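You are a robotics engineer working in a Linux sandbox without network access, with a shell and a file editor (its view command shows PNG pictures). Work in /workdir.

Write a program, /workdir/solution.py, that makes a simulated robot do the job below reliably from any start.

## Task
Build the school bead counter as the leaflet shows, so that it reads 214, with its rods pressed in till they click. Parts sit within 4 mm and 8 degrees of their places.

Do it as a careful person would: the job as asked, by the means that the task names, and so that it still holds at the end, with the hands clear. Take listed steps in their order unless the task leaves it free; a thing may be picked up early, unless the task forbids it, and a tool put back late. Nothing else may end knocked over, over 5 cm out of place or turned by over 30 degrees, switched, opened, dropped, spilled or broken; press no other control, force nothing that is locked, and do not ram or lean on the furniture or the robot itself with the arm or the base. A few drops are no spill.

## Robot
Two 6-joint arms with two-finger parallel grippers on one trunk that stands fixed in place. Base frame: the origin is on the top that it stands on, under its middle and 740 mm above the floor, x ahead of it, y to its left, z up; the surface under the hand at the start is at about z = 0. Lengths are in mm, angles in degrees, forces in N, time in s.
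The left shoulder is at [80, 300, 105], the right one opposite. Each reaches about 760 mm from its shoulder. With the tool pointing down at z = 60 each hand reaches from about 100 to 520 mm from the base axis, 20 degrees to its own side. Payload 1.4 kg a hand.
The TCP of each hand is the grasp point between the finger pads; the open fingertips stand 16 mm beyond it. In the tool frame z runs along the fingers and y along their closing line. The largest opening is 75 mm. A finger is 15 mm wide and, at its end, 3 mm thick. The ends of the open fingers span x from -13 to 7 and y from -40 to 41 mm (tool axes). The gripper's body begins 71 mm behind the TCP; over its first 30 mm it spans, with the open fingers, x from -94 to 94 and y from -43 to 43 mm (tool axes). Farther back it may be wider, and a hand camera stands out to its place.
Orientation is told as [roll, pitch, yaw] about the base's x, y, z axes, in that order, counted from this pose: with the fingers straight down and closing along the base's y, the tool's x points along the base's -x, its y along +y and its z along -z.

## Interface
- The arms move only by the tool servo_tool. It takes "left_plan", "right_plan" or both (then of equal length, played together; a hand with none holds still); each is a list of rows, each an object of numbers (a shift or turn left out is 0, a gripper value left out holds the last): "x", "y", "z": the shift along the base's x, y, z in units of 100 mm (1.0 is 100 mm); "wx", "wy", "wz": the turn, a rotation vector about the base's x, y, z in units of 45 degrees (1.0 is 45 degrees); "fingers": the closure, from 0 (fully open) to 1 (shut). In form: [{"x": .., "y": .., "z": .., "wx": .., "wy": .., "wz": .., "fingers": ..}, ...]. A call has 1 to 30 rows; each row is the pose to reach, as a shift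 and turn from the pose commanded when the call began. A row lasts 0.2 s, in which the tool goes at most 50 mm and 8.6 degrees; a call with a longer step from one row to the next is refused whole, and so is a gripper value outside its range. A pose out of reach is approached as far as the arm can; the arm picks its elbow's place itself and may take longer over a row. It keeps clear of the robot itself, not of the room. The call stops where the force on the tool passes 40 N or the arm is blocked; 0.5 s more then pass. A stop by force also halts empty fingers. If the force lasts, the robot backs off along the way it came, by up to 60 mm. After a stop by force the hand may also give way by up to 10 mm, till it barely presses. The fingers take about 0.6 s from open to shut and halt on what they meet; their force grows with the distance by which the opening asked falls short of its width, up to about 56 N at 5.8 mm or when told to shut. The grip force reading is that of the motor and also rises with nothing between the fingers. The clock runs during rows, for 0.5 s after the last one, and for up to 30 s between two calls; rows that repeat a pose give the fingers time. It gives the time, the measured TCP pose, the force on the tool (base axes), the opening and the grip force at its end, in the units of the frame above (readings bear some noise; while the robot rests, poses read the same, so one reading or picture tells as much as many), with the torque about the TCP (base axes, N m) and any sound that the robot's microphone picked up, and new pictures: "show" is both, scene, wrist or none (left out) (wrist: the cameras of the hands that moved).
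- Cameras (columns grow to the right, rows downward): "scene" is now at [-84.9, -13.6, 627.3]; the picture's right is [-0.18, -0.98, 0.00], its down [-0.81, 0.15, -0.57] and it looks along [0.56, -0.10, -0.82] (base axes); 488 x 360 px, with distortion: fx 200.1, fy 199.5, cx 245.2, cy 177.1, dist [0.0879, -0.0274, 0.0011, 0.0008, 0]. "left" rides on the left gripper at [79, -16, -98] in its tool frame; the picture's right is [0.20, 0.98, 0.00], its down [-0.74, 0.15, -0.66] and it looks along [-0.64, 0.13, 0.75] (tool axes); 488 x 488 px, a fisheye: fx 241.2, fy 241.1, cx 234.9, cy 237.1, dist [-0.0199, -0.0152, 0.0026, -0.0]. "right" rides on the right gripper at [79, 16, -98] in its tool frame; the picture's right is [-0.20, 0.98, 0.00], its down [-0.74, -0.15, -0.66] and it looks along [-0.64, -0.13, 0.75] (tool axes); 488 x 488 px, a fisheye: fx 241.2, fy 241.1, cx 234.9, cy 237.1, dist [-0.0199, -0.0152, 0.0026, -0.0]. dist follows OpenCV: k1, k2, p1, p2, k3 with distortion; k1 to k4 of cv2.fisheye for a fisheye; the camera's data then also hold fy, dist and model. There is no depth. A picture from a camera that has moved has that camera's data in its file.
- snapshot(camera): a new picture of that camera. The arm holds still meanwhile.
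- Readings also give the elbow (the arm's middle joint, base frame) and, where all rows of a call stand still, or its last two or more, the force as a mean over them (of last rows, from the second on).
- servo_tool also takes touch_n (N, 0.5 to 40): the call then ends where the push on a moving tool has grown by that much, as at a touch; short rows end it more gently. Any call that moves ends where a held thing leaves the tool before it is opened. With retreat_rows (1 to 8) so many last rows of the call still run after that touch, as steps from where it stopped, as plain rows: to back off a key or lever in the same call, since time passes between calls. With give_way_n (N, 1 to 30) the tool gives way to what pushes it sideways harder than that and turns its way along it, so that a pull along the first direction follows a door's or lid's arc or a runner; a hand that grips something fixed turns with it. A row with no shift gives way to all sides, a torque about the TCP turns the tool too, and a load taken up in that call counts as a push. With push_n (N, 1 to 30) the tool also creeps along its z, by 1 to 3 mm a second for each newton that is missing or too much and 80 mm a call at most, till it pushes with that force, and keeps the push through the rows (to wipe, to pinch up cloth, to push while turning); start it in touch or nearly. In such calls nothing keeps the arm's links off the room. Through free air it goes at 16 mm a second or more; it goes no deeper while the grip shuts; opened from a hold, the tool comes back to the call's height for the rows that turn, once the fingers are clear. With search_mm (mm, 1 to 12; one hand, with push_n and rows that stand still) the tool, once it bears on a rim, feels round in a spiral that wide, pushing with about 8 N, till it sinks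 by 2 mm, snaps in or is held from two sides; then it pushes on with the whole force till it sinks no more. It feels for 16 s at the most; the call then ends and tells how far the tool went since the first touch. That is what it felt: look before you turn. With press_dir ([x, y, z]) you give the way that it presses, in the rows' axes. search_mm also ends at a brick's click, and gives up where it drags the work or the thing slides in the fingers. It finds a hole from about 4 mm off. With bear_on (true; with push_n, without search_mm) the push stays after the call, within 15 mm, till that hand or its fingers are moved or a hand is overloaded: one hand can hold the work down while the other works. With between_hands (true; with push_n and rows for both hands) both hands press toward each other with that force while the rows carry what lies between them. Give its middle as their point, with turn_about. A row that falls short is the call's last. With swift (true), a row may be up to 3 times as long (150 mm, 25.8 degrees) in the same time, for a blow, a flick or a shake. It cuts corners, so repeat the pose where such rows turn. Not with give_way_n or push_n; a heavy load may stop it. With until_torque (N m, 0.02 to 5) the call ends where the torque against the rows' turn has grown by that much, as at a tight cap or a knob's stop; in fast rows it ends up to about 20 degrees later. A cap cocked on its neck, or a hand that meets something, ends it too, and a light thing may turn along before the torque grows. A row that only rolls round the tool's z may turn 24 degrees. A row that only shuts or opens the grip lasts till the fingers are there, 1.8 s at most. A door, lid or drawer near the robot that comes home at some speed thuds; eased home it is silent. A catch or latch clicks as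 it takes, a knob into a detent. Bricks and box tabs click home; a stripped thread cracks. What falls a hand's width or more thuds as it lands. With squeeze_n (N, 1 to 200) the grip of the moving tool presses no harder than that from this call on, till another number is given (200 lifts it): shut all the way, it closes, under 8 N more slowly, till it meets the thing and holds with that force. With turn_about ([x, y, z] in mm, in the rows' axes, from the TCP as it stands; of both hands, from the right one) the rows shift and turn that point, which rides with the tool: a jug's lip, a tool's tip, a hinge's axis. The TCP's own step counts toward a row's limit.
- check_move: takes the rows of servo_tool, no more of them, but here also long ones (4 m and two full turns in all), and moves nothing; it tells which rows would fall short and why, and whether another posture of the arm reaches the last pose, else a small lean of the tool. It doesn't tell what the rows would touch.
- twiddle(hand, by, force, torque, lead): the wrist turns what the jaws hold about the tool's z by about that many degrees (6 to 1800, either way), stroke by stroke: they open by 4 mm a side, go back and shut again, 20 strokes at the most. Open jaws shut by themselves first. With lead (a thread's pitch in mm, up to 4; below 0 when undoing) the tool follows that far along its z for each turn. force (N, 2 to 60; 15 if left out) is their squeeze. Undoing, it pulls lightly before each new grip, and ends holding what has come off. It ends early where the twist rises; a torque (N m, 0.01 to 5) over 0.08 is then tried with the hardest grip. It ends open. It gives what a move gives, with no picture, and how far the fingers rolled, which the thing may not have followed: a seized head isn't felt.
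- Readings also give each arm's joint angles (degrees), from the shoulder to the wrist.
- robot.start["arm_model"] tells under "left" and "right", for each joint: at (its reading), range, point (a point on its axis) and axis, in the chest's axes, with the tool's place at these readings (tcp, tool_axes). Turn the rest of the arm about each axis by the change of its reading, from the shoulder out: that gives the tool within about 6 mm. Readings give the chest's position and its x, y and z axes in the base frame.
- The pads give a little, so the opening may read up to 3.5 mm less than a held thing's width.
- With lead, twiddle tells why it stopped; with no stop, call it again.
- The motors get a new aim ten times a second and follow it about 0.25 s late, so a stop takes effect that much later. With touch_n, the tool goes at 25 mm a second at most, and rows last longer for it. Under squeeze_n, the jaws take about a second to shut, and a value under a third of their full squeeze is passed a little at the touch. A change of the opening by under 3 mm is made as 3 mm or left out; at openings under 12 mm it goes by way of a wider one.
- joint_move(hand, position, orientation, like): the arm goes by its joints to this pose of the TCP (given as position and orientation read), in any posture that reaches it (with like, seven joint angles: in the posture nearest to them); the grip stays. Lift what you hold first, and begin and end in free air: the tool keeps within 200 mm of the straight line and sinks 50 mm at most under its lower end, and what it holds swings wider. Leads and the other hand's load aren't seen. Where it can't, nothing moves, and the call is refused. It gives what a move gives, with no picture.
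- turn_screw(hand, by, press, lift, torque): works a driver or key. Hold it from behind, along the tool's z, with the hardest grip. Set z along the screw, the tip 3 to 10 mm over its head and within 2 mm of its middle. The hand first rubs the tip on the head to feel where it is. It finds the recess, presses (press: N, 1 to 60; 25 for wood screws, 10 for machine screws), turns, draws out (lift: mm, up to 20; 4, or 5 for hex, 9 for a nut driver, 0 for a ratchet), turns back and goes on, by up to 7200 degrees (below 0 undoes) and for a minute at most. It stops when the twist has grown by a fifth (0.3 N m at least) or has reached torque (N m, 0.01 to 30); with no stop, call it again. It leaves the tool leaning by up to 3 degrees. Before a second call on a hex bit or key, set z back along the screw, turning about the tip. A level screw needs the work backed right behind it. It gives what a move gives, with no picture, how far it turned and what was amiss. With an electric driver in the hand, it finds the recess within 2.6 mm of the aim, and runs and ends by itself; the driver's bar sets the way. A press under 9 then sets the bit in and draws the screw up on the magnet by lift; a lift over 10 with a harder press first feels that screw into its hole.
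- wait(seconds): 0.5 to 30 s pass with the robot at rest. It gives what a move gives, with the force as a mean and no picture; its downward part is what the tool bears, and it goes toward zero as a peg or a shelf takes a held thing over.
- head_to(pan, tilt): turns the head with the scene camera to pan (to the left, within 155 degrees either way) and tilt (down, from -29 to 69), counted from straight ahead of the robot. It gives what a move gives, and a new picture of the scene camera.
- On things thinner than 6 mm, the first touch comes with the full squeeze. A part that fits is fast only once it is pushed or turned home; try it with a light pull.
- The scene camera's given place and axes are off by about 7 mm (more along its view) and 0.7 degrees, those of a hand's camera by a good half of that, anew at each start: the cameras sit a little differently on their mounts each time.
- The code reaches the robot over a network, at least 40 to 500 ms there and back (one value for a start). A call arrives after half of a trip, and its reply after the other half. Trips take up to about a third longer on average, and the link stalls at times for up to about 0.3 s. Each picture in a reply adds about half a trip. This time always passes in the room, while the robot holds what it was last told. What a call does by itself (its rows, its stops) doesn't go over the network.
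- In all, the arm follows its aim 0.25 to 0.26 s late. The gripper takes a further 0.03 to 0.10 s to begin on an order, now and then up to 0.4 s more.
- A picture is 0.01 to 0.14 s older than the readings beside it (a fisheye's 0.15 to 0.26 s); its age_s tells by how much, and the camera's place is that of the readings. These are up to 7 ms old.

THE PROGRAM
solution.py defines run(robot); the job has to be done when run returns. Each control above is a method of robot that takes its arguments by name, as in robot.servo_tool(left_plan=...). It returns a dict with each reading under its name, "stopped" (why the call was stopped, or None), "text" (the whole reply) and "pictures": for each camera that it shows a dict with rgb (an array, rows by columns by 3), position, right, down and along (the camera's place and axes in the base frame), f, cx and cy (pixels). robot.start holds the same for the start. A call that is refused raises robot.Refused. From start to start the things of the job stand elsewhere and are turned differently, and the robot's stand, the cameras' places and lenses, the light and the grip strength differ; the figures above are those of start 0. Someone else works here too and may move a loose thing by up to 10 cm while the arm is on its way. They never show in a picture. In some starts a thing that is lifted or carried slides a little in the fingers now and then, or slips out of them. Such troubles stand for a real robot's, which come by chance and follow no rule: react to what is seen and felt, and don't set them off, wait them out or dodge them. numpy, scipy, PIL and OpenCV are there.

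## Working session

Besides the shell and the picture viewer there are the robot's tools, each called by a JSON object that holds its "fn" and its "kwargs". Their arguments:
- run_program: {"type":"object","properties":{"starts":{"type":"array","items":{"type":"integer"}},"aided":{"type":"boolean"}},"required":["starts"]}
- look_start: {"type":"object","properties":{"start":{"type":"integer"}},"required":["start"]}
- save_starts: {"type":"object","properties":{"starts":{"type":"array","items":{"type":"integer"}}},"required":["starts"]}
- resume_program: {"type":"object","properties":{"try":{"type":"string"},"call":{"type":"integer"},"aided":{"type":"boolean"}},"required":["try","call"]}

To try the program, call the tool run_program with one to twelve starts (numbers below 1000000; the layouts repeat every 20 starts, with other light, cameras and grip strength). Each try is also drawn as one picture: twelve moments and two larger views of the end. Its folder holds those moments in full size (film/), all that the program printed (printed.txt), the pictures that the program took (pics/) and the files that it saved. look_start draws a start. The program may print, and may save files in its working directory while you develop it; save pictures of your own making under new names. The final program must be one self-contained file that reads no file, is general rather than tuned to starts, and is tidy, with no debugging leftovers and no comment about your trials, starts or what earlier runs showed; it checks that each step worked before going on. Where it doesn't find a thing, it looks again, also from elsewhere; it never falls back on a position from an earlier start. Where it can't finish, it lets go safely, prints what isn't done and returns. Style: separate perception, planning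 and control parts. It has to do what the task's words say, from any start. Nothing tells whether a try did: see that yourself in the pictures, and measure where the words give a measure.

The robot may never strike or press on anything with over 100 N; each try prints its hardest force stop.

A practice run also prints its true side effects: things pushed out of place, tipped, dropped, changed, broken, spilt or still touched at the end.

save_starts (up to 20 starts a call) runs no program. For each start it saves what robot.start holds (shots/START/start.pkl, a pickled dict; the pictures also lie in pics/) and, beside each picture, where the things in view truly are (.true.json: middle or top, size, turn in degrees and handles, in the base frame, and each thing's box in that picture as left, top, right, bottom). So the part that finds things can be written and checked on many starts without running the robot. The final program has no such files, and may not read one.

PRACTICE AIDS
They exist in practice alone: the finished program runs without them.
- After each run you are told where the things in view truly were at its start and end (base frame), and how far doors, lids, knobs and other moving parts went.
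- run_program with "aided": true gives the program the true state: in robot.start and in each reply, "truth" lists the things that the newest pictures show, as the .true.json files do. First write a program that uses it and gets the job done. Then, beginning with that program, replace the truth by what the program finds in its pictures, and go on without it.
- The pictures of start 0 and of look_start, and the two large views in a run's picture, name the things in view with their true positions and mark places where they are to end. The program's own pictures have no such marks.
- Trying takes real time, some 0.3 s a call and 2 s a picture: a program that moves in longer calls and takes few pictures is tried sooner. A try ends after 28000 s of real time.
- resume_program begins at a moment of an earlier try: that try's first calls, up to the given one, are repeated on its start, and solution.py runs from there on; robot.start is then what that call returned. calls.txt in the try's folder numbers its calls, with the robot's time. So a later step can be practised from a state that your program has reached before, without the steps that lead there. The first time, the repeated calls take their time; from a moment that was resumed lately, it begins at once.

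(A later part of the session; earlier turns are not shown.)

{"fn": "run_program", "kwargs": {"starts": [16,19,23,6,36,39,43,29,21,22,24,25], "aided": true}}

```text
start 16: the program ran to its end; ended at 604 s after 341 calls; force stops 0; side effects: child tee is still touched; picture: runs/013_start16/film.png
truly, at the start (base frame, mm): bead counter base middle [246.0, -85.0, 15.0], turned -32.0 degrees; red bead middle [121.0, 163.0, 7.0], turned 12.0 degrees; red bead middle [185.0, 102.0, 11.0], turned -90.0 degrees; yellow bead middle [185.0, 150.0, 11.0], turned -90.0 degrees; green bead middle [151.0, 287.0, 7.0], turned -170.0 degrees; green bead middle [241.0, 174.0, 11.0], turned -90.0 degrees; green bead middle [241.0, 126.0, 11.0], turned -90.0 degrees; green bead middle [241.0, 78.0, 11.0], turned -90.0 degrees; blue top rail middle [186.0, -348.0, 13.0], turned -90.0 degrees; wooden counter rod middle [258.0, -293.0, 81.0], turned -90.0 degrees; wooden counter rod middle [258.0, -348.0, 81.0], turned -90.0 degrees; wooden counter rod middle [258.0, -403.0, 81.0], turned -90.0 degrees; bead counter leaflet middle [521.0, -187.0, 133.0], turned -78.0 degrees; teal t-shirt middle [277.0, 419.0, 37.0], its own corners (two of the hem, then the upper outer ends) [[277.0, 339.0, 2.0], [266.0, 413.0, 1.0], [371.0, 468.0, 1.0], [194.0, 365.0, 1.0]], the middle of its top edge [291.0, 503.0, 5.0], 19% lying open; white rod tray middle [218.0, -348.0, 15.0], turned -90.0 degrees; white bead tray middle [213.0, 150.0, 7.0], turned -90.0 degrees
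truly, at the end (base frame, mm): bead counter base middle [246.0, -85.0, 15.0], turned -32.0 degrees; red bead middle [196.0, -54.0, 50.0], turned -95.0 degrees; red bead middle [195.0, -53.0, 37.0], turned -91.0 degrees; yellow bead middle [246.0, -85.0, 37.0], turned -76.0 degrees; green bead middle [151.0, 287.0, 7.0], turned -170.0 degrees; green bead middle [298.0, -116.0, 63.0], turned -75.0 degrees; green bead middle [298.0, -116.0, 50.0], turned -105.0 degrees; blue top rail middle [186.0, -347.0, 13.0], turned -90.0 degrees; wooden counter rod middle [196.0, -54.0, 85.0], turned -32.0 degrees; wooden counter rod middle [246.0, -86.0, 85.0], turned -31.0 degrees; wooden counter rod middle [298.0, -117.0, 85.0], turned -16.0 degrees; white bead tray middle [213.0, 150.0, 7.0], turned -90.0 degrees; teal t-shirt middle [270.0, 413.0, 29.0], its own corners (two of the hem, then the upper outer ends) [[276.0, 339.0, 2.0], [266.0, 413.0, 1.0], [370.0, 468.0, 1.0], [194.0, 365.0, 1.0]], the middle of its top edge [289.0, 503.0, 6.0], 20% lying open; blue shorts middle [282.0, -609.0, 32.0], its own corners (two of the hem, then the upper outer ends) [[246.0, -648.0, 1.0], [362.0, -622.0, 1.0], [316.0, -574.0, 4.0], [284.0, -551.0, 1.0]], the middle of its top edge [311.0, -505.0, 20.0], 23% lying open; white rod tray middle [218.0, -347.0, 15.0], turned -90.0 degrees; bead counter leaflet middle [521.0, -187.0, 133.0], turned -78.0 degrees
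[207] threading a green bead: the green bead lies otherwise than planned
[311] threading a green bead: the left arm is held up
[313] threading a green bead: the left arm is held up
[315] threading a green bead: the left arm is held up
[317] threading a green bead: the left arm is held up
[319] threading a green bead: the left arm is held up
[321] threading a green bead: the left arm is held up
[323] threading a green bead: the left arm is held up
[325] threading a green bead: the left arm is held up
[325] Not done: threading a green bead, and the steps after it.
[327] clearing the hands: the left arm is held up
[329] clearing the hands: the left arm is held up
[331] clearing the hands: the left arm is held up
[333] clearing the hands: the left arm is held up
[335] clearing the hands: the left arm is held up
[337] clearing the hands: the left arm is held up
[339] clearing the hands: the left arm is held up
[341] clearing the hands: the left arm is held up
[341] Not done: clearing the hands.
calls 342 pics 71 cpu 85

start 19: the program ran to its end; ended at 587 s after 393 calls; force stops 0; side effects: none; picture: runs/013_start19/film.png
truly, at the start (base frame, mm): bead counter base middle [190.0, -97.0, 15.0], turned -136.0 degrees; red bead middle [120.0, 193.0, 7.0], turned 124.0 degrees; red bead middle [185.0, 102.0, 11.0], turned -90.0 degrees; yellow bead middle [185.0, 150.0, 11.0], turned -90.0 degrees; green bead middle [243.0, 235.0, 11.0], turned -177.0 degrees; green bead middle [168.0, 283.0, 7.0], turned 100.0 degrees; green bead middle [241.0, 126.0, 11.0], turned -90.0 degrees; green bead middle [241.0, 78.0, 11.0], turned -90.0 degrees; blue top rail middle [191.0, -340.0, 13.0], turned -90.0 degrees; wooden counter rod middle [263.0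, -285.0, 81.0], turned -90.0 degrees; wooden counter rod middle [263.0, -340.0, 81.0], turned -90.0 degrees; wooden counter rod middle [263.0, -395.0, 81.0], turned -90.0 degrees; teal t-shirt middle [277.0, 419.0, 37.0], its own corners (two of the hem, then the upper outer ends) [[277.0, 339.0, 2.0], [266.0, 413.0, 1.0], [371.0, 468.0, 1.0], [194.0, 365.0, 1.0]], the middle of its top edge [291.0, 503.0, 5.0], 19% lying open; white rod tray middle [223.0, -340.0, 15.0], turned -90.0 degrees; white bead tray middle [213.0, 150.0, 7.0], turned -90.0 degrees; bead counter leaflet middle [553.0, -82.0, 133.0], turned -90.0 degrees
truly, at the end (base frame, mm): bead counter base middle [190.0, -97.0, 15.0], turned -136.0 degrees; red bead middle [234.0, -55.0, 50.0], turned 48.0 degrees; red bead middle [234.0, -55.0, 37.0], turned -106.0 degrees; yellow bead middle [191.0, -97.0, 37.0], turned -62.0 degrees; green bead middle [147.0, -138.0, 63.0], turned 135.0 degrees; green bead middle [147.0, -139.0, 76.0], turned 64.0 degrees; green bead middle [147.0, -139.0, 50.0], turned -62.0 degrees; green bead middle [147.0, -139.0, 37.0], turned -76.0 degrees; blue top rail middle [190.0, -97.0, 159.0], turned 44.0 degrees; wooden counter rod middle [233.0, -55.0, 85.0], turned -31.0 degrees; wooden counter rod middle [190.0, -97.0, 85.0], turned -16.0 degrees; wooden counter rod middle [147.0, -139.0, 85.0], turned -1.0 degrees; teal t-shirt middle [277.0, 419.0, 37.0], its own corners (two of the hem, then the upper outer ends) [[277.0, 339.0, 2.0], [266.0, 413.0, 1.0], [371.0, 468.0, 1.0], [194.0, 365.0, 1.0]], the middle of its top edge [291.0, 503.0, 5.0], 19% lying open; blue shorts middle [282.0, -609.0, 32.0], its own corners (two of the hem, then the upper outer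 ends) [[246.0, -648.0, 1.0], [362.0, -622.0, 1.0], [316.0, -574.0, 4.0], [284.0, -551.0, 1.0]], the middle of its top edge [311.0, -505.0, 20.0], 23% lying open; white rod tray middle [223.0, -340.0, 15.0], turned -90.0 degrees; sealed plug carton middle [578.0, 525.0, 45.0], turned -84.0 degrees
[390] The bead counter is built and reads 214.
calls 394 pics 74 cpu 98

start 23: the program ran to its end; ended at 586 s after 375 calls; force stops 0; side effects: none; picture: runs/013_start23/film.png
truly, at the start (base frame, mm): bead counter base middle [234.0, -47.0, 15.0], turned 178.0 degrees; red bead middle [117.0, 221.0, 7.0], turned 39.0 degrees; red bead middle [185.0, 152.0, 11.0], turned -90.0 degrees; yellow bead middle [185.0, 200.0, 11.0], turned -90.0 degrees; green bead middle [194.0, 332.0, 7.0], turned 145.0 degrees; green bead middle [183.0, 261.0, 11.0], turned -167.0 degrees; green bead middle [241.0, 176.0, 11.0], turned -90.0 degrees; green bead middle [241.0, 128.0, 11.0], turned -90.0 degrees; blue top rail middle [194.0, -264.0, 13.0], turned 73.0 degrees; wooden counter rod middle [260.0, -224.0, 81.0], turned -86.0 degrees; wooden counter rod middle [264.0, -279.0, 81.0], turned -86.0 degrees; wooden counter rod middle [268.0, -334.0, 81.0], turned -86.0 degrees; white rod tray middle [224.0, -282.0, 15.0], turned -86.0 degrees; teal t-shirt middle [277.0, 469.0, 37.0], its own corners (two of the hem, then the upper outer ends) [[277.0, 389.0, 2.0], [266.0, 463.0, 1.0], [371.0, 518.0, 1.0], [194.0, 415.0, 1.0]], the middle of its top edge [291.0, 553.0, 5.0], 19% lying open; bead counter leaflet middle [519.0, 90.0, 133.0], turned -83.0 degrees; white bead tray middle [213.0, 200.0, 7.0], turned -90.0 degrees
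truly, at the end (base frame, mm): bead counter base middle [234.0, -47.0, 15.0], turned 178.0 degrees; red bead middle [294.0, -49.0, 50.0], turned -1.0 degrees; red bead middle [294.0, -49.0, 37.0], turned -107.0 degrees; yellow bead middle [233.0, -47.0, 37.0], turned -77.0 degrees; green bead middle [174.0, -45.0, 76.0], turned 9.0 degrees; green bead middle [174.0, -45.0, 63.0], turned 102.0 degrees; green bead middle [174.0, -44.0, 50.0], turned -48.0 degrees; green bead middle [174.0, -44.0, 37.0], turned -77.0 degrees; blue top rail middle [234.0, -48.0, 159.0], turned -2.0 degrees; wooden counter rod middle [174.0, -45.0, 85.0], turned -32.0 degrees; wooden counter rod middle [234.0, -47.0, 85.0], turned -32.0 degrees; wooden counter rod middle [294.0, -49.0, 85.0], turned -32.0 degrees; teal t-shirt middle [277.0, 469.0, 37.0], its own corners (two of the hem, then the upper outer ends) [[277.0, 389.0, 2.0], [266.0, 463.0, 1.0], [371.0, 518.0, 1.0], [194.0, 415.0, 1.0]], the middle of its top edge [291.0, 553.0, 5.0], 19% lying open; blue shorts middle [282.0, -559.0, 32.0], its own corners (two of the hem, then the upper outer ends) [[246.0, -598.0, 1.0], [362.0, -572.0, 1.0], [316.0, -524.0, 4.0], [284.0, -501.0, 1.0]], the middle of its top edge [311.0, -455.0, 20.0], 23% lying open; white rod tray middle [225.0, -281.0, 15.0], turned -86.0 degrees; white bead tray middle [214.0, 200.0, 7.0], turned -90.0 degrees
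[136] threading a red bead: the left arm is held up
[372] The bead counter is built and reads 214.
calls 376 pics 76 cpu 112

start 6: the program ran to its end; ended at 545 s after 350 calls; force stops 0; side effects: none; picture: runs/013_start6/film.png
truly, at the start (base frame, mm): bead counter base middle [231.0, -130.0, 15.0], turned 103.0 degrees; red bead middle [185.0, 148.0, 11.0], turned -90.0 degrees; red bead middle [185.0, 52.0, 11.0], turned -90.0 degrees; yellow bead middle [129.0, 237.0, 7.0], turned -131.0 degrees; green bead middle [241.0, 172.0, 11.0], turned -90.0 degrees; green bead middle [241.0, 124.0, 11.0], turned -90.0 degrees; green bead middle [241.0, 76.0, 11.0], turned -90.0 degrees; green bead middle [241.0, 28.0, 11.0], turned -90.0 degrees; blue top rail middle [188.0, -369.0, 13.0], turned -102.0 degrees; wooden counter rod middle [269.0, -330.0, 81.0], turned -102.0 degrees; wooden counter rod middle [258.0, -384.0, 81.0], turned -102.0 degrees; wooden counter rod middle [246.0, -437.0, 81.0], turned -102.0 degrees; teal t-shirt middle [277.0, 369.0, 37.0], its own corners (two of the hem, then the upper outer ends) [[277.0, 289.0, 2.0], [266.0, 363.0, 1.0], [371.0, 418.0, 1.0], [194.0, 315.0, 1.0]], the middle of its top edge [291.0, 453.0, 5.0], 19% lying open; white rod tray middle [219.0, -375.0, 15.0], turned -102.0 degrees; blue shorts middle [282.0, -659.0, 32.0], its own corners (two of the hem, then the upper outer ends) [[246.0, -698.0, 1.0], [362.0, -672.0, 1.0], [316.0, -624.0, 4.0], [284.0, -601.0, 1.0]], the middle of its top edge [311.0, -555.0, 20.0], 23% lying open; sealed plug carton middle [578.0, 475.0, 45.0], turned -84.0 degrees
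truly, at the end (base frame, mm): bead counter base middle [231.0, -130.0, 15.0], turned 103.0 degrees; red bead middle [243.0, -189.0, 50.0], turned -93.0 degrees; red bead middle [244.0, -189.0, 37.0], turned 148.0 degrees; yellow bead middle [230.0, -130.0, 37.0], turned 179.0 degrees; green bead middle [218.0, -72.0, 76.0], turned -93.0 degrees; green bead middle [219.0, -72.0, 63.0], turned -77.0 degrees; green bead middle [218.0, -72.0, 50.0], turned -77.0 degrees; green bead middle [218.0, -72.0, 37.0], turned -77.0 degrees; blue top rail middle [231.0, -130.0, 159.0], turned 101.0 degrees; wooden counter rod middle [218.0, -72.0, 85.0], turned -32.0 degrees; wooden counter rod middle [231.0, -130.0, 85.0], turned -32.0 degrees; wooden counter rod middle [244.0, -189.0, 85.0], turned -33.0 degrees; teal t-shirt middle [277.0, 369.0, 37.0], its own corners (two of the hem, then the upper outer ends) [[277.0, 289.0, 2.0], [266.0, 363.0, 1.0], [371.0, 418.0, 1.0], [194.0, 315.0, 1.0]], the middle of its top edge [291.0, 453.0, 5.0], 19% lying open; white rod tray middle [219.0, -375.0, 15.0], turned -102.0 degrees; blue shorts middle [282.0, -659.0, 32.0], its own corners (two of the hem, then the upper outer ends) [[246.0, -698.0, 1.0], [362.0, -672.0, 1.0], [316.0, -624.0, 4.0], [284.0, -601.0, 1.0]], the middle of its top edge [311.0, -555.0, 20.0], 23% lying open; sealed plug carton middle [578.0, 475.0, 45.0], turned -84.0 degrees
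[347] The bead counter is built and reads 214.
calls 351 pics 75 cpu 99

start 36: the program ran to its end; ended at 442 s after 335 calls; force stops 0; side effects: child tee is still touched; picture: runs/013_start36/film.png
truly, at the start (base frame, mm): bead counter base middle [246.0, -85.0, 15.0], turned -32.0 degrees; red bead middle [121.0, 163.0, 7.0], turned 12.0 degrees; red bead middle [185.0, 102.0, 11.0], turned -90.0 degrees; yellow bead middle [185.0, 150.0, 11.0], turned -90.0 degrees; green bead middle [151.0, 287.0, 7.0], turned -170.0 degrees; green bead middle [241.0, 174.0, 11.0], turned -90.0 degrees; green bead middle [241.0, 126.0, 11.0], turned -90.0 degrees; green bead middle [241.0, 78.0, 11.0], turned -90.0 degrees; blue top rail middle [186.0, -348.0, 13.0], turned -90.0 degrees; wooden counter rod middle [258.0, -293.0, 81.0], turned -90.0 degrees; wooden counter rod middle [258.0, -348.0, 81.0], turned -90.0 degrees; wooden counter rod middle [258.0, -403.0, 81.0], turned -90.0 degrees; bead counter leaflet middle [521.0, -187.0, 133.0], turned -78.0 degrees; teal t-shirt middle [277.0, 419.0, 37.0], its own corners (two of the hem, then the upper outer ends) [[277.0, 339.0, 2.0], [266.0, 413.0, 1.0], [371.0, 468.0, 1.0], [194.0, 365.0, 1.0]], the middle of its top edge [291.0, 503.0, 5.0], 19% lying open; white rod tray middle [218.0, -348.0, 15.0], turned -90.0 degrees; white bead tray middle [213.0, 150.0, 7.0], turned -90.0 degrees
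truly, at the end (base frame, mm): bead counter base middle [246.0, -85.0, 15.0], turned -32.0 degrees; red bead middle [196.0, -53.0, 50.0], turned -35.0 degrees; red bead middle [195.0, -54.0, 37.0], turned -91.0 degrees; yellow bead middle [246.0, -85.0, 37.0], turned -76.0 degrees; green bead middle [151.0, 287.0, 7.0], turned -170.0 degrees; green bead middle [297.0, -116.0, 63.0], turned -78.0 degrees; green bead middle [297.0, -116.0, 50.0], turned -92.0 degrees; blue top rail middle [186.0, -348.0, 13.0], turned -90.0 degrees; wooden counter rod middle [196.0, -53.0, 85.0], turned -31.0 degrees; wooden counter rod middle [246.0, -85.0, 85.0], turned -31.0 degrees; wooden counter rod middle [296.0, -116.0, 85.0], turned -32.0 degrees; white bead tray middle [214.0, 150.0, 7.0], turned -90.0 degrees; teal t-shirt middle [269.0, 414.0, 29.0], its own corners (two of the hem, then the upper outer ends) [[276.0, 339.0, 2.0], [268.0, 411.0, 2.0], [371.0, 468.0, 1.0], [194.0, 365.0, 1.0]], the middle of its top edge [289.0, 503.0, 6.0], 20% lying open; blue shorts middle [282.0, -609.0, 32.0], its own corners (two of the hem, then the upper outer ends) [[246.0, -648.0, 1.0], [362.0, -622.0, 1.0], [316.0, -574.0, 4.0], [284.0, -551.0, 1.0]], the middle of its top edge [311.0, -505.0, 20.0], 23% lying open; white rod tray middle [218.0, -348.0, 15.0], turned -90.0 degrees; bead counter leaflet middle [521.0, -187.0, 133.0], turned -78.0 degrees
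[305] threading a green bead: the left hand doesn't get to its place
[307] threading a green bead: the left arm is held up
[309] threading a green bead: the left arm is held up
[311] threading a green bead: the left arm is held up
[313] threading a green bead: the left arm is held up
[315] threading a green bead: the left arm is held up
[317] threading a green bead: the left arm is held up
[319] threading a green bead: the left arm is held up
[319] Not done: threading a green bead, and the steps after it.
[321] clearing the hands: the left arm is held up
[323] clearing the hands: the left arm is held up
[325] clearing the hands: the left arm is held up
[327] clearing the hands: the left arm is held up
[329] clearing the hands: the left arm is held up
[331] clearing the hands: the left arm is held up
[333] clearing the hands: the left arm is held up
[335] clearing the hands: the left arm is held up
[335] Not done: clearing the hands.
calls 336 pics 65 cpu 76

start 39: the program ran to its end; ended at 822 s after 720 calls; force stops 0; side effects: none; picture: runs/013_start39/film.png
truly, at the start (base frame, mm): bead counter base middle [190.0, -97.0, 15.0], turned -136.0 degrees; red bead middle [120.0, 193.0, 7.0], turned 124.0 degrees; red bead middle [185.0, 102.0, 11.0], turned -90.0 degrees; yellow bead middle [185.0, 150.0, 11.0], turned -90.0 degrees; green bead middle [243.0, 235.0, 11.0], turned -177.0 degrees; green bead middle [168.0, 283.0, 7.0], turned 100.0 degrees; green bead middle [241.0, 126.0, 11.0], turned -90.0 degrees; green bead middle [241.0, 78.0, 11.0], turned -90.0 degrees; blue top rail middle [191.0, -340.0, 13.0], turned -90.0 degrees; wooden counter rod middle [263.0, -285.0, 81.0], turned -90.0 degrees; wooden counter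 rod middle [264.0, -342.0, 81.0], turned -90.0 degrees; wooden counter rod middle [263.0, -395.0, 81.0], turned -90.0 degrees; teal t-shirt middle [277.0, 419.0, 37.0], its own corners (two of the hem, then the upper outer ends) [[277.0, 339.0, 2.0], [266.0, 413.0, 1.0], [371.0, 468.0, 1.0], [194.0, 365.0, 1.0]], the middle of its top edge [291.0, 503.0, 5.0], 19% lying open; white rod tray middle [223.0, -340.0, 15.0], turned -90.0 degrees; white bead tray middle [213.0, 150.0, 7.0], turned -90.0 degrees; bead counter leaflet middle [553.0, -82.0, 133.0], turned -90.0 degrees
truly, at the end (base frame, mm): bead counter base middle [183.0, -105.0, 15.0], turned -136.0 degrees; red bead middle [120.0, 193.0, 7.0], turned 124.0 degrees; red bead middle [185.0, 102.0, 11.0], turned -90.0 degrees; yellow bead middle [185.0, 150.0, 11.0], turned -90.0 degrees; green bead middle [243.0, 235.0, 11.0], turned -177.0 degrees; green bead middle [168.0, 283.0, 7.0], turned 100.0 degrees; green bead middle [241.0, 126.0, 11.0], turned -90.0 degrees; green bead middle [241.0, 78.0, 11.0], turned -90.0 degrees; blue top rail middle [191.0, -340.0, 13.0], turned -90.0 degrees; wooden counter rod middle [226.0, -63.0, 85.0], turned -31.0 degrees; wooden counter rod middle [341.0, -326.0, 21.0], turned -97.0 degrees; wooden counter rod middle [263.0, -395.0, 81.0], turned -90.0 degrees; teal t-shirt middle [277.0, 419.0, 37.0], its own corners (two of the hem, then the upper outer ends) [[277.0, 339.0, 2.0], [266.0, 413.0, 1.0], [371.0, 468.0, 1.0], [194.0, 365.0, 1.0]], the middle of its top edge [291.0, 503.0, 5.0], 19% lying open; blue shorts middle [282.0, -609.0, 32.0], its own corners (two of the hem, then the upper outer ends) [[246.0, -648.0, 1.0], [362.0, -622.0, 1.0], [316.0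, -574.0, 4.0], [284.0, -551.0, 1.0]], the middle of its top edge [311.0, -505.0, 20.0], 23% lying open; white rod tray middle [223.0, -340.0, 15.0], turned -90.0 degrees; sealed plug carton middle [578.0, 525.0, 45.0], turned -84.0 degrees
[69] pressing in a rod: the rod hasn't clicked
[86] pressing in a rod: the rod hasn't clicked
[166] pressing in a rod: the rod doesn't go in
[256] pressing in a rod: the rod doesn't go in
[348] pressing in a rod: the rod doesn't go in
[444] pressing in a rod: the rod doesn't go in
[525] pressing in a rod: the rod hasn't clicked
[614] pressing in a rod: the rod hasn't clicked
[614] Not done: pressing in a rod, and the steps after it.
[696] clearing the hands: the rod doesn't go in
calls 721 pics 140 cpu 112

start 43: the program ran to its end; ended at 768 s after 503 calls; force stops 0; side effects: none; picture: runs/013_start43/film.png
truly, at the start (base frame, mm): bead counter base middle [234.0, -47.0, 15.0], turned 178.0 degrees; red bead middle [117.0, 221.0, 7.0], turned 39.0 degrees; red bead middle [185.0, 152.0, 11.0], turned -90.0 degrees; yellow bead middle [185.0, 200.0, 11.0], turned -90.0 degrees; green bead middle [194.0, 332.0, 7.0], turned 145.0 degrees; green bead middle [183.0, 261.0, 11.0], turned -167.0 degrees; green bead middle [241.0, 176.0, 11.0], turned -90.0 degrees; green bead middle [241.0, 128.0, 11.0], turned -90.0 degrees; blue top rail middle [194.0, -265.0, 13.0], turned 73.0 degrees; wooden counter rod middle [260.0, -226.0, 81.0], turned -86.0 degrees; wooden counter rod middle [264.0, -280.0, 81.0], turned -86.0 degrees; wooden counter rod middle [267.0, -335.0, 81.0], turned -86.0 degrees; white rod tray middle [224.0, -283.0, 15.0], turned -86.0 degrees; teal t-shirt middle [277.0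, 469.0, 37.0], its own corners (two of the hem, then the upper outer ends) [[277.0, 389.0, 2.0], [266.0, 463.0, 1.0], [371.0, 518.0, 1.0], [194.0, 415.0, 1.0]], the middle of its top edge [291.0, 553.0, 5.0], 19% lying open; bead counter leaflet middle [519.0, 90.0, 133.0], turned -83.0 degrees; white bead tray middle [213.0, 200.0, 7.0], turned -90.0 degrees
truly, at the end (base frame, mm): bead counter base middle [234.0, -47.0, 15.0], turned 178.0 degrees; red bead middle [117.0, 221.0, 7.0], turned 39.0 degrees; red bead middle [293.0, -49.0, 37.0], turned 162.0 degrees; yellow bead middle [185.0, 200.0, 11.0], turned -90.0 degrees; green bead middle [194.0, 332.0, 7.0], turned 145.0 degrees; green bead middle [183.0, 261.0, 11.0], turned -166.0 degrees; green bead middle [241.0, 176.0, 11.0], turned -90.0 degrees; green bead middle [241.0, 128.0, 11.0], turned -90.0 degrees; blue top rail middle [194.0, -265.0, 13.0], turned 73.0 degrees; wooden counter rod middle [174.0, -45.0, 85.0], turned -48.0 degrees; wooden counter rod middle [234.0, -47.0, 85.0], turned -32.0 degrees; wooden counter rod middle [311.0, 25.0, 25.0], turned -150.0 degrees; teal t-shirt middle [277.0, 469.0, 37.0], its own corners (two of the hem, then the upper outer ends) [[277.0, 389.0, 2.0], [266.0, 463.0, 1.0], [371.0, 518.0, 1.0], [194.0, 415.0, 1.0]], the middle of its top edge [291.0, 553.0, 5.0], 19% lying open; blue shorts middle [282.0, -559.0, 32.0], its own corners (two of the hem, then the upper outer ends) [[246.0, -598.0, 1.0], [362.0, -572.0, 1.0], [316.0, -524.0, 4.0], [284.0, -501.0, 1.0]], the middle of its top edge [311.0, -455.0, 20.0], 23% lying open; white rod tray middle [224.0, -283.0, 15.0], turned -86.0 degrees; white bead tray middle [213.0, 200.0, 7.0], turned -90.0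 degrees
[98] pressing in a rod: the rod hasn't clicked
[116] pressing in a rod: the rod hasn't clicked
[139] pressing in a rod: the rod hasn't clicked
[157] pressing in a rod: the rod hasn't clicked
[176] pressing in a rod: the rod hasn't clicked
[207] threading a red bead: the red bead lies otherwise than planned
[249] threading a red bead: the red bead has fallen off
[294] threading a red bead: the red bead has fallen off
[337] threading a red bead: the red bead has fallen off
[401] threading a red bead: the left arm is held up
[416] threading a red bead: the left arm is held up
[430] threading a red bead: the left arm is held up
[444] threading a red bead: the left arm is held up
[458] threading a red bead: the left arm is held up
[472] threading a red bead: the left arm is held up
[486] threading a red bead: the left arm is held up
[500] threading a red bead: the left arm is held up
[500] Not done: threading a red bead, and the steps after it.
calls 504 pics 99 cpu 139

start 29: the program ran to its end; ended at 457 s after 206 calls; force stops 0; side effects: none; picture: runs/013_start29/film.png
truly, at the start (base frame, mm): bead counter base middle [242.0, -103.0, 15.0], turned -36.0 degrees; red bead middle [120.0, 227.0, 7.0], turned 55.0 degrees; red bead middle [185.0, 102.0, 11.0], turned -90.0 degrees; yellow bead middle [185.0, 150.0, 11.0], turned -90.0 degrees; green bead middle [241.0, 222.0, 11.0], turned -90.0 degrees; green bead middle [248.0, 277.0, 7.0], turned 137.0 degrees; green bead middle [241.0, 126.0, 11.0], turned -90.0 degrees; green bead middle [241.0, 78.0, 11.0], turned -90.0 degrees; blue top rail middle [207.0, -334.0, 13.0], turned -77.0 degrees; wooden counter rod middle [263.0, -285.0, 81.0], turned -90.0 degrees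; wooden counter rod middle [263.0, -340.0, 81.0], turned -90.0 degrees; wooden counter rod middle [263.0, -395.0, 81.0], turned -90.0 degrees; teal t-shirt middle [277.0, 419.0, 37.0], its own corners (two of the hem, then the upper outer ends) [[277.0, 339.0, 2.0], [266.0, 413.0, 1.0], [371.0, 468.0, 1.0], [194.0, 365.0, 1.0]], the middle of its top edge [291.0, 503.0, 5.0], 19% lying open; white rod tray middle [223.0, -340.0, 15.0], turned -90.0 degrees; bead counter leaflet middle [540.0, -88.0, 133.0], turned -88.0 degrees; white bead tray middle [213.0, 150.0, 7.0], turned -90.0 degrees
truly, at the end (base frame, mm): bead counter base middle [242.0, -103.0, 15.0], turned -36.0 degrees; red bead middle [105.0, 302.0, 7.0], turned 55.0 degrees; red bead middle [193.0, -67.0, 37.0], turned -111.0 degrees; yellow bead middle [185.0, 150.0, 11.0], turned -90.0 degrees; green bead middle [241.0, 222.0, 11.0], turned -90.0 degrees; green bead middle [248.0, 277.0, 7.0], turned 137.0 degrees; green bead middle [241.0, 126.0, 11.0], turned -90.0 degrees; green bead middle [241.0, 78.0, 11.0], turned -90.0 degrees; blue top rail middle [207.0, -334.0, 13.0], turned -77.0 degrees; wooden counter rod middle [193.0, -67.0, 85.0], turned -37.0 degrees; wooden counter rod middle [242.0, -103.0, 85.0], turned -36.0 degrees; wooden counter rod middle [291.0, -138.0, 85.0], turned -21.0 degrees; teal t-shirt middle [277.0, 419.0, 37.0], its own corners (two of the hem, then the upper outer ends) [[277.0, 339.0, 2.0], [266.0, 413.0, 1.0], [371.0, 468.0, 1.0], [194.0, 365.0, 1.0]], the middle of its top edge [291.0, 503.0, 5.0], 19% lying open; blue shorts middle [282.0, -609.0, 32.0], its own corners (two of the hem, then the upper outer ends) [[246.0, -648.0, 1.0], [362.0, -622.0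, 1.0], [316.0, -574.0, 4.0], [284.0, -551.0, 1.0]], the middle of its top edge [311.0, -505.0, 20.0], 23% lying open; white rod tray middle [223.0, -340.0, 15.0], turned -90.0 degrees; sealed plug carton middle [578.0, 525.0, 45.0], turned -84.0 degrees
[153] threading a red bead: the red bead lies otherwise than planned
[163] threading a red bead: there is no way to grip the red bead
[170] threading a red bead: there is no way to grip the red bead
[177] threading a red bead: there is no way to grip the red bead
[184] threading a red bead: there is no way to grip the red bead
[191] threading a red bead: there is no way to grip the red bead
[198] threading a red bead: there is no way to grip the red bead
[205] threading a red bead: there is no way to grip the red bead
[205] Not done: threading a red bead, and the steps after it.
calls 207 pics 31 cpu 213

start 21: the program ran to its end; ended at 572 s after 320 calls; force stops 0; side effects: none; picture: runs/013_start21/film.png
truly, at the start (base frame, mm): bead counter base middle [291.0, -162.0, 15.0], turned -124.0 degrees; red bead middle [307.0, 227.0, 7.0], turned -118.0 degrees; red bead middle [311.0, 72.0, 11.0], turned 0.0 degrees; yellow bead middle [263.0, 72.0, 11.0], turned 0.0 degrees; green bead middle [183.0, 232.0, 7.0], turned -27.0 degrees; green bead middle [239.0, 128.0, 11.0], turned 0.0 degrees; green bead middle [287.0, 128.0, 11.0], turned 0.0 degrees; green bead middle [335.0, 128.0, 11.0], turned 0.0 degrees; blue top rail middle [241.0, -390.0, 13.0], turned -90.0 degrees; wooden counter rod middle [313.0, -335.0, 81.0], turned -90.0 degrees; wooden counter rod middle [313.0, -390.0, 81.0], turned -90.0 degrees; wooden counter rod middle [313.0, -445.0, 81.0], turned -90.0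 degrees; teal t-shirt middle [327.0, 369.0, 37.0], its own corners (two of the hem, then the upper outer ends) [[327.0, 289.0, 2.0], [316.0, 363.0, 1.0], [421.0, 418.0, 1.0], [244.0, 315.0, 1.0]], the middle of its top edge [341.0, 453.0, 5.0], 19% lying open; white rod tray middle [273.0, -390.0, 15.0], turned -90.0 degrees; white bead tray middle [263.0, 100.0, 7.0], turned 0.0 degrees; bead counter leaflet middle [562.0, -51.0, 133.0], turned -80.0 degrees
truly, at the end (base frame, mm): bead counter base middle [291.0, -162.0, 15.0], turned -124.0 degrees; red bead middle [324.0, -112.0, 50.0], turned -137.0 degrees; red bead middle [325.0, -112.0, 37.0], turned -4.0 degrees; yellow bead middle [291.0, -162.0, 37.0], turned -34.0 degrees; green bead middle [258.0, -212.0, 76.0], turned -77.0 degrees; green bead middle [258.0, -213.0, 37.0], turned -19.0 degrees; green bead middle [258.0, -212.0, 50.0], turned -19.0 degrees; green bead middle [257.0, -212.0, 63.0], turned -19.0 degrees; blue top rail middle [291.0, -163.0, 159.0], turned 55.0 degrees; wooden counter rod middle [325.0, -113.0, 85.0], turned -33.0 degrees; wooden counter rod middle [291.0, -162.0, 85.0], turned -49.0 degrees; wooden counter rod middle [257.0, -212.0, 85.0], turned -34.0 degrees; teal t-shirt middle [327.0, 369.0, 37.0], its own corners (two of the hem, then the upper outer ends) [[327.0, 289.0, 2.0], [316.0, 363.0, 1.0], [421.0, 418.0, 1.0], [244.0, 315.0, 1.0]], the middle of its top edge [341.0, 453.0, 5.0], 19% lying open; white rod tray middle [273.0, -390.0, 15.0], turned -90.0 degrees; blue shorts middle [332.0, -659.0, 32.0], its own corners (two of the hem, then the upper outer ends) [[296.0, -698.0, 1.0], [412.0, -672.0, 1.0], [366.0, -624.0, 4.0], [334.0, -601.0, 1.0]], the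 middle of its top edge [361.0, -555.0, 20.0], 23% lying open; sealed plug carton middle [628.0, 475.0, 45.0], turned -84.0 degrees
[318] The bead counter is built and reads 214.
calls 321 pics 72 cpu 73

start 22: the program ran to its end; ended at 716 s after 407 calls; force stops 0; side effects: none; picture: runs/013_start22/film.png
truly, at the start (base frame, mm): bead counter base middle [191.0, -39.0, 15.0], turned 133.0 degrees; red bead middle [228.0, 276.0, 11.0], turned 29.0 degrees; red bead middle [235.0, 152.0, 11.0], turned -90.0 degrees; yellow bead middle [235.0, 200.0, 11.0], turned -90.0 degrees; green bead middle [169.0, 202.0, 7.0], turned -153.0 degrees; green bead middle [290.0, 244.0, 11.0], turned 81.0 degrees; green bead middle [291.0, 176.0, 11.0], turned -90.0 degrees; green bead middle [291.0, 128.0, 11.0], turned -90.0 degrees; blue top rail middle [241.0, -290.0, 13.0], turned -90.0 degrees; wooden counter rod middle [313.0, -235.0, 81.0], turned -90.0 degrees; wooden counter rod middle [313.0, -290.0, 81.0], turned -89.0 degrees; wooden counter rod middle [313.0, -345.0, 81.0], turned -90.0 degrees; white rod tray middle [273.0, -290.0, 15.0], turned -90.0 degrees; white bead tray middle [263.0, 200.0, 7.0], turned -90.0 degrees; teal t-shirt middle [327.0, 469.0, 37.0], its own corners (two of the hem, then the upper outer ends) [[327.0, 389.0, 2.0], [316.0, 463.0, 1.0], [421.0, 518.0, 1.0], [244.0, 415.0, 1.0]], the middle of its top edge [341.0, 553.0, 5.0], 19% lying open; blue shorts middle [332.0, -559.0, 32.0], its own corners (two of the hem, then the upper outer ends) [[296.0, -598.0, 1.0], [412.0, -572.0, 1.0], [366.0, -524.0, 4.0], [334.0, -501.0, 1.0]], the middle of its top edge [361.0, -455.0, 20.0], 23% lying open
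truly, at the end (base frame, mm): bead counter base middle [191.0, -39.0, 15.0], turned 133.0 degrees; red bead middle [231.0, -82.0, 50.0], turned -78.0 degrees; red bead middle [232.0, -83.0, 37.0], turned -78.0 degrees; yellow bead middle [190.0, -40.0, 37.0], turned -77.0 degrees; green bead middle [149.0, 5.0, 50.0], turned 131.0 degrees; green bead middle [150.0, 5.0, 76.0], turned 18.0 degrees; green bead middle [149.0, 5.0, 63.0], turned -47.0 degrees; green bead middle [150.0, 5.0, 37.0], turned -62.0 degrees; blue top rail middle [191.0, -38.0, 159.0], turned -47.0 degrees; wooden counter rod middle [150.0, 5.0, 85.0], turned -32.0 degrees; wooden counter rod middle [191.0, -39.0, 85.0], turned -30.0 degrees; wooden counter rod middle [232.0, -83.0, 85.0], turned -18.0 degrees; teal t-shirt middle [327.0, 469.0, 37.0], its own corners (two of the hem, then the upper outer ends) [[327.0, 389.0, 2.0], [316.0, 463.0, 1.0], [421.0, 518.0, 1.0], [244.0, 415.0, 1.0]], the middle of its top edge [341.0, 553.0, 5.0], 19% lying open; blue shorts middle [332.0, -559.0, 32.0], its own corners (two of the hem, then the upper outer ends) [[296.0, -598.0, 1.0], [412.0, -572.0, 1.0], [366.0, -524.0, 4.0], [334.0, -501.0, 1.0]], the middle of its top edge [361.0, -455.0, 20.0], 23% lying open; white rod tray middle [273.0, -290.0, 15.0], turned -90.0 degrees; white bead tray middle [263.0, 200.0, 7.0], turned -90.0 degrees
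[404] The bead counter is built and reads 214.
calls 408 pics 85 cpu 91

start 24: the program ran to its end; ended at 486 s after 327 calls; force stops 0; side effects: none; picture: runs/013_start24/film.png
truly, at the start (base frame, mm): bead counter base middle [279.0, -137.0, 15.0], turned -175.0 degrees; red bead middle [167.0, 138.0, 7.0], turned 0.0 degrees; red bead middle [235.0, 52.0, 11.0], turned -90.0 degrees; yellow bead middle [262.0, 232.0, 7.0], turned 158.0 degrees; green bead middle [251.0, 154.0, 11.0], turned 115.0 degrees; green bead middle [180.0, 212.0, 7.0], turned 2.0 degrees; green bead middle [291.0, 76.0, 11.0], turned -90.0 degrees; green bead middle [291.0, 28.0, 11.0], turned -90.0 degrees; blue top rail middle [241.0, -390.0, 13.0], turned -90.0 degrees; wooden counter rod middle [313.0, -335.0, 81.0], turned -90.0 degrees; wooden counter rod middle [313.0, -390.0, 81.0], turned -90.0 degrees; wooden counter rod middle [313.0, -445.0, 81.0], turned -90.0 degrees; teal t-shirt middle [327.0, 369.0, 37.0], its own corners (two of the hem, then the upper outer ends) [[327.0, 289.0, 2.0], [316.0, 363.0, 1.0], [421.0, 418.0, 1.0], [244.0, 315.0, 1.0]], the middle of its top edge [341.0, 453.0, 5.0], 19% lying open; white rod tray middle [273.0, -390.0, 15.0], turned -90.0 degrees; white bead tray middle [263.0, 100.0, 7.0], turned -90.0 degrees; bead counter leaflet middle [577.0, -98.0, 133.0], turned -83.0 degrees
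truly, at the end (base frame, mm): bead counter base middle [279.0, -137.0, 15.0], turned -175.0 degrees; red bead middle [339.0, -132.0, 50.0], turned -115.0 degrees; red bead middle [339.0, -133.0, 37.0], turned -85.0 degrees; yellow bead middle [280.0, -138.0, 37.0], turned 102.0 degrees; green bead middle [220.0, -141.0, 76.0], turned -69.0 degrees; green bead middle [220.0, -142.0, 50.0], turned -72.0 degrees; green bead middle [220.0, -142.0, 37.0], turned -86.0 degrees; blue top rail middle [280.0, -138.0, 159.0], turned 4.0 degrees; wooden counter rod middle [340.0, -133.0, 85.0], turned -56.0 degrees; wooden counter rod middle [280.0, -138.0, 85.0], turned -40.0 degrees; wooden counter rod middle [220.0, -142.0, 85.0], turned -11.0 degrees; teal t-shirt middle [327.0, 369.0, 37.0], its own corners (two of the hem, then the upper outer ends) [[327.0, 289.0, 2.0], [316.0, 363.0, 1.0], [421.0, 418.0, 1.0], [244.0, 315.0, 1.0]], the middle of its top edge [341.0, 453.0, 5.0], 19% lying open; white rod tray middle [273.0, -390.0, 15.0], turned -90.0 degrees; blue shorts middle [332.0, -659.0, 32.0], its own corners (two of the hem, then the upper outer ends) [[296.0, -698.0, 1.0], [412.0, -672.0, 1.0], [366.0, -624.0, 4.0], [334.0, -601.0, 1.0]], the middle of its top edge [361.0, -555.0, 20.0], 23% lying open; sealed plug carton middle [628.0, 475.0, 45.0], turned -84.0 degrees; white bead tray middle [264.0, 99.0, 7.0], turned -90.0 degrees
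[324] The bead counter is built and reads 214.
calls 328 pics 75 cpu 79

start 25: the program ran to its end; ended at 457 s after 317 calls; force stops 0; side effects: none; picture: runs/013_start25/film.png
truly, at the start (base frame, mm): bead counter base middle [287.0, -128.0, 15.0], turned 34.0 degrees; red bead middle [235.0, 148.0, 11.0], turned -90.0 degrees; red bead middle [235.0, 52.0, 11.0], turned -90.0 degrees; yellow bead middle [235.0, 100.0, 11.0], turned -90.0 degrees; green bead middle [308.0, 230.0, 7.0], turned 97.0 degrees; green bead middle [291.0, 124.0, 11.0], turned -90.0 degrees; green bead middle [291.0, 76.0, 11.0], turned -90.0 degrees; green bead middle [291.0, 28.0, 11.0], turned -90.0 degrees; blue top rail middle [247.0, -400.0, 13.0], turned 66.0 degrees; wooden counter rod middle [317.0, -342.0, 81.0], turned -101.0 degrees; wooden counter rod middle [306.0, -396.0, 81.0], turned -101.0 degrees; teal t-shirt middle [327.0, 369.0, 37.0], its own corners (two of the hem, then the upper outer ends) [[327.0, 289.0, 2.0], [316.0, 363.0, 1.0], [421.0, 418.0, 1.0], [244.0, 315.0, 1.0]], the middle of its top edge [341.0, 453.0, 5.0], 19% lying open; white rod tray middle [267.0, -388.0, 15.0], turned -101.0 degrees; bead counter leaflet middle [559.0, -155.0, 133.0], turned -99.0 degrees; white bead tray middle [263.0, 100.0, 7.0], turned -90.0 degrees; sealed plug carton middle [628.0, 475.0, 45.0], turned -84.0 degrees
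truly, at the end (base frame, mm): bead counter base middle [287.0, -128.0, 15.0], turned 34.0 degrees; red bead middle [238.0, -161.0, 50.0], turned -102.0 degrees; red bead middle [238.0, -161.0, 37.0], turned -103.0 degrees; yellow bead middle [287.0, -128.0, 37.0], turned -87.0 degrees; green bead middle [337.0, -94.0, 76.0], turned 39.0 degrees; green bead middle [338.0, -95.0, 63.0], turned -88.0 degrees; green bead middle [337.0, -94.0, 50.0], turned -100.0 degrees; green bead middle [337.0, -95.0, 37.0], turned -103.0 degrees; blue top rail middle [287.0, -127.0, 159.0], turned -146.0 degrees; wooden counter rod middle [337.0, -94.0, 85.0], turned -56.0 degrees; wooden counter rod middle [287.0, -127.0, 85.0], turned -41.0 degrees; wooden counter rod middle [237.0, -161.0, 85.0], turned -41.0 degrees; teal t-shirt middle [327.0, 369.0, 37.0], its own corners (two of the hem, then the upper outer ends) [[327.0, 289.0, 2.0], [316.0, 363.0, 1.0], [421.0, 418.0, 1.0], [244.0, 315.0, 1.0]], the middle of its top edge [341.0, 453.0, 5.0], 19% lying open; white rod tray middle [267.0, -388.0, 15.0], turned -101.0 degrees; blue shorts middle [332.0, -659.0, 32.0], its own corners (two of the hem, then the upper outer ends) [[296.0, -698.0, 1.0], [412.0, -672.0, 1.0], [366.0, -624.0, 4.0], [334.0, -601.0, 1.0]], the middle of its top edge [361.0, -555.0, 20.0], 23% lying open; sealed plug carton middle [628.0, 475.0, 45.0], turned -84.0 degrees
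[315] The bead counter is built and reads 214.
calls 318 pics 72 cpu 76
```

```bash
cd /workdir; ls; ls runs | tail -30; wc -l src/*.py; cat dev/mk.sh
```

```text
__pycache__
dev
pics
runs
shots
solution.py
src
src_v1
start0
view
009_start6
009_start7
009_start8
009_start9
010_start9
011_start3
012_start12
012_start14
012_start15
012_start16
012_start17
012_start18
012_start19
012_start20
012_start23
012_start27
012_start6
012_start9
013_start16
013_start19
013_start21
013_start22
013_start23
013_start24
013_start25
013_start29
013_start36
013_start39
013_start43
013_start6
   331 src/10_geometry.py
   323 src/20_parts.py
   427 src/30_vision.py
   284 src/35_scene.py
   399 src/40_planning.py
   376 src/50_control.py
   140 src/60_task.py
  2280 total
#!/bin/bash
cd /workdir; if [ "$1" = final ]; then cat src/*.py > solution.py; else cat src/*.py dev/dbg.py > solution.py; fi; python3 -m py_compile solution.py; wc -l solution.py
```

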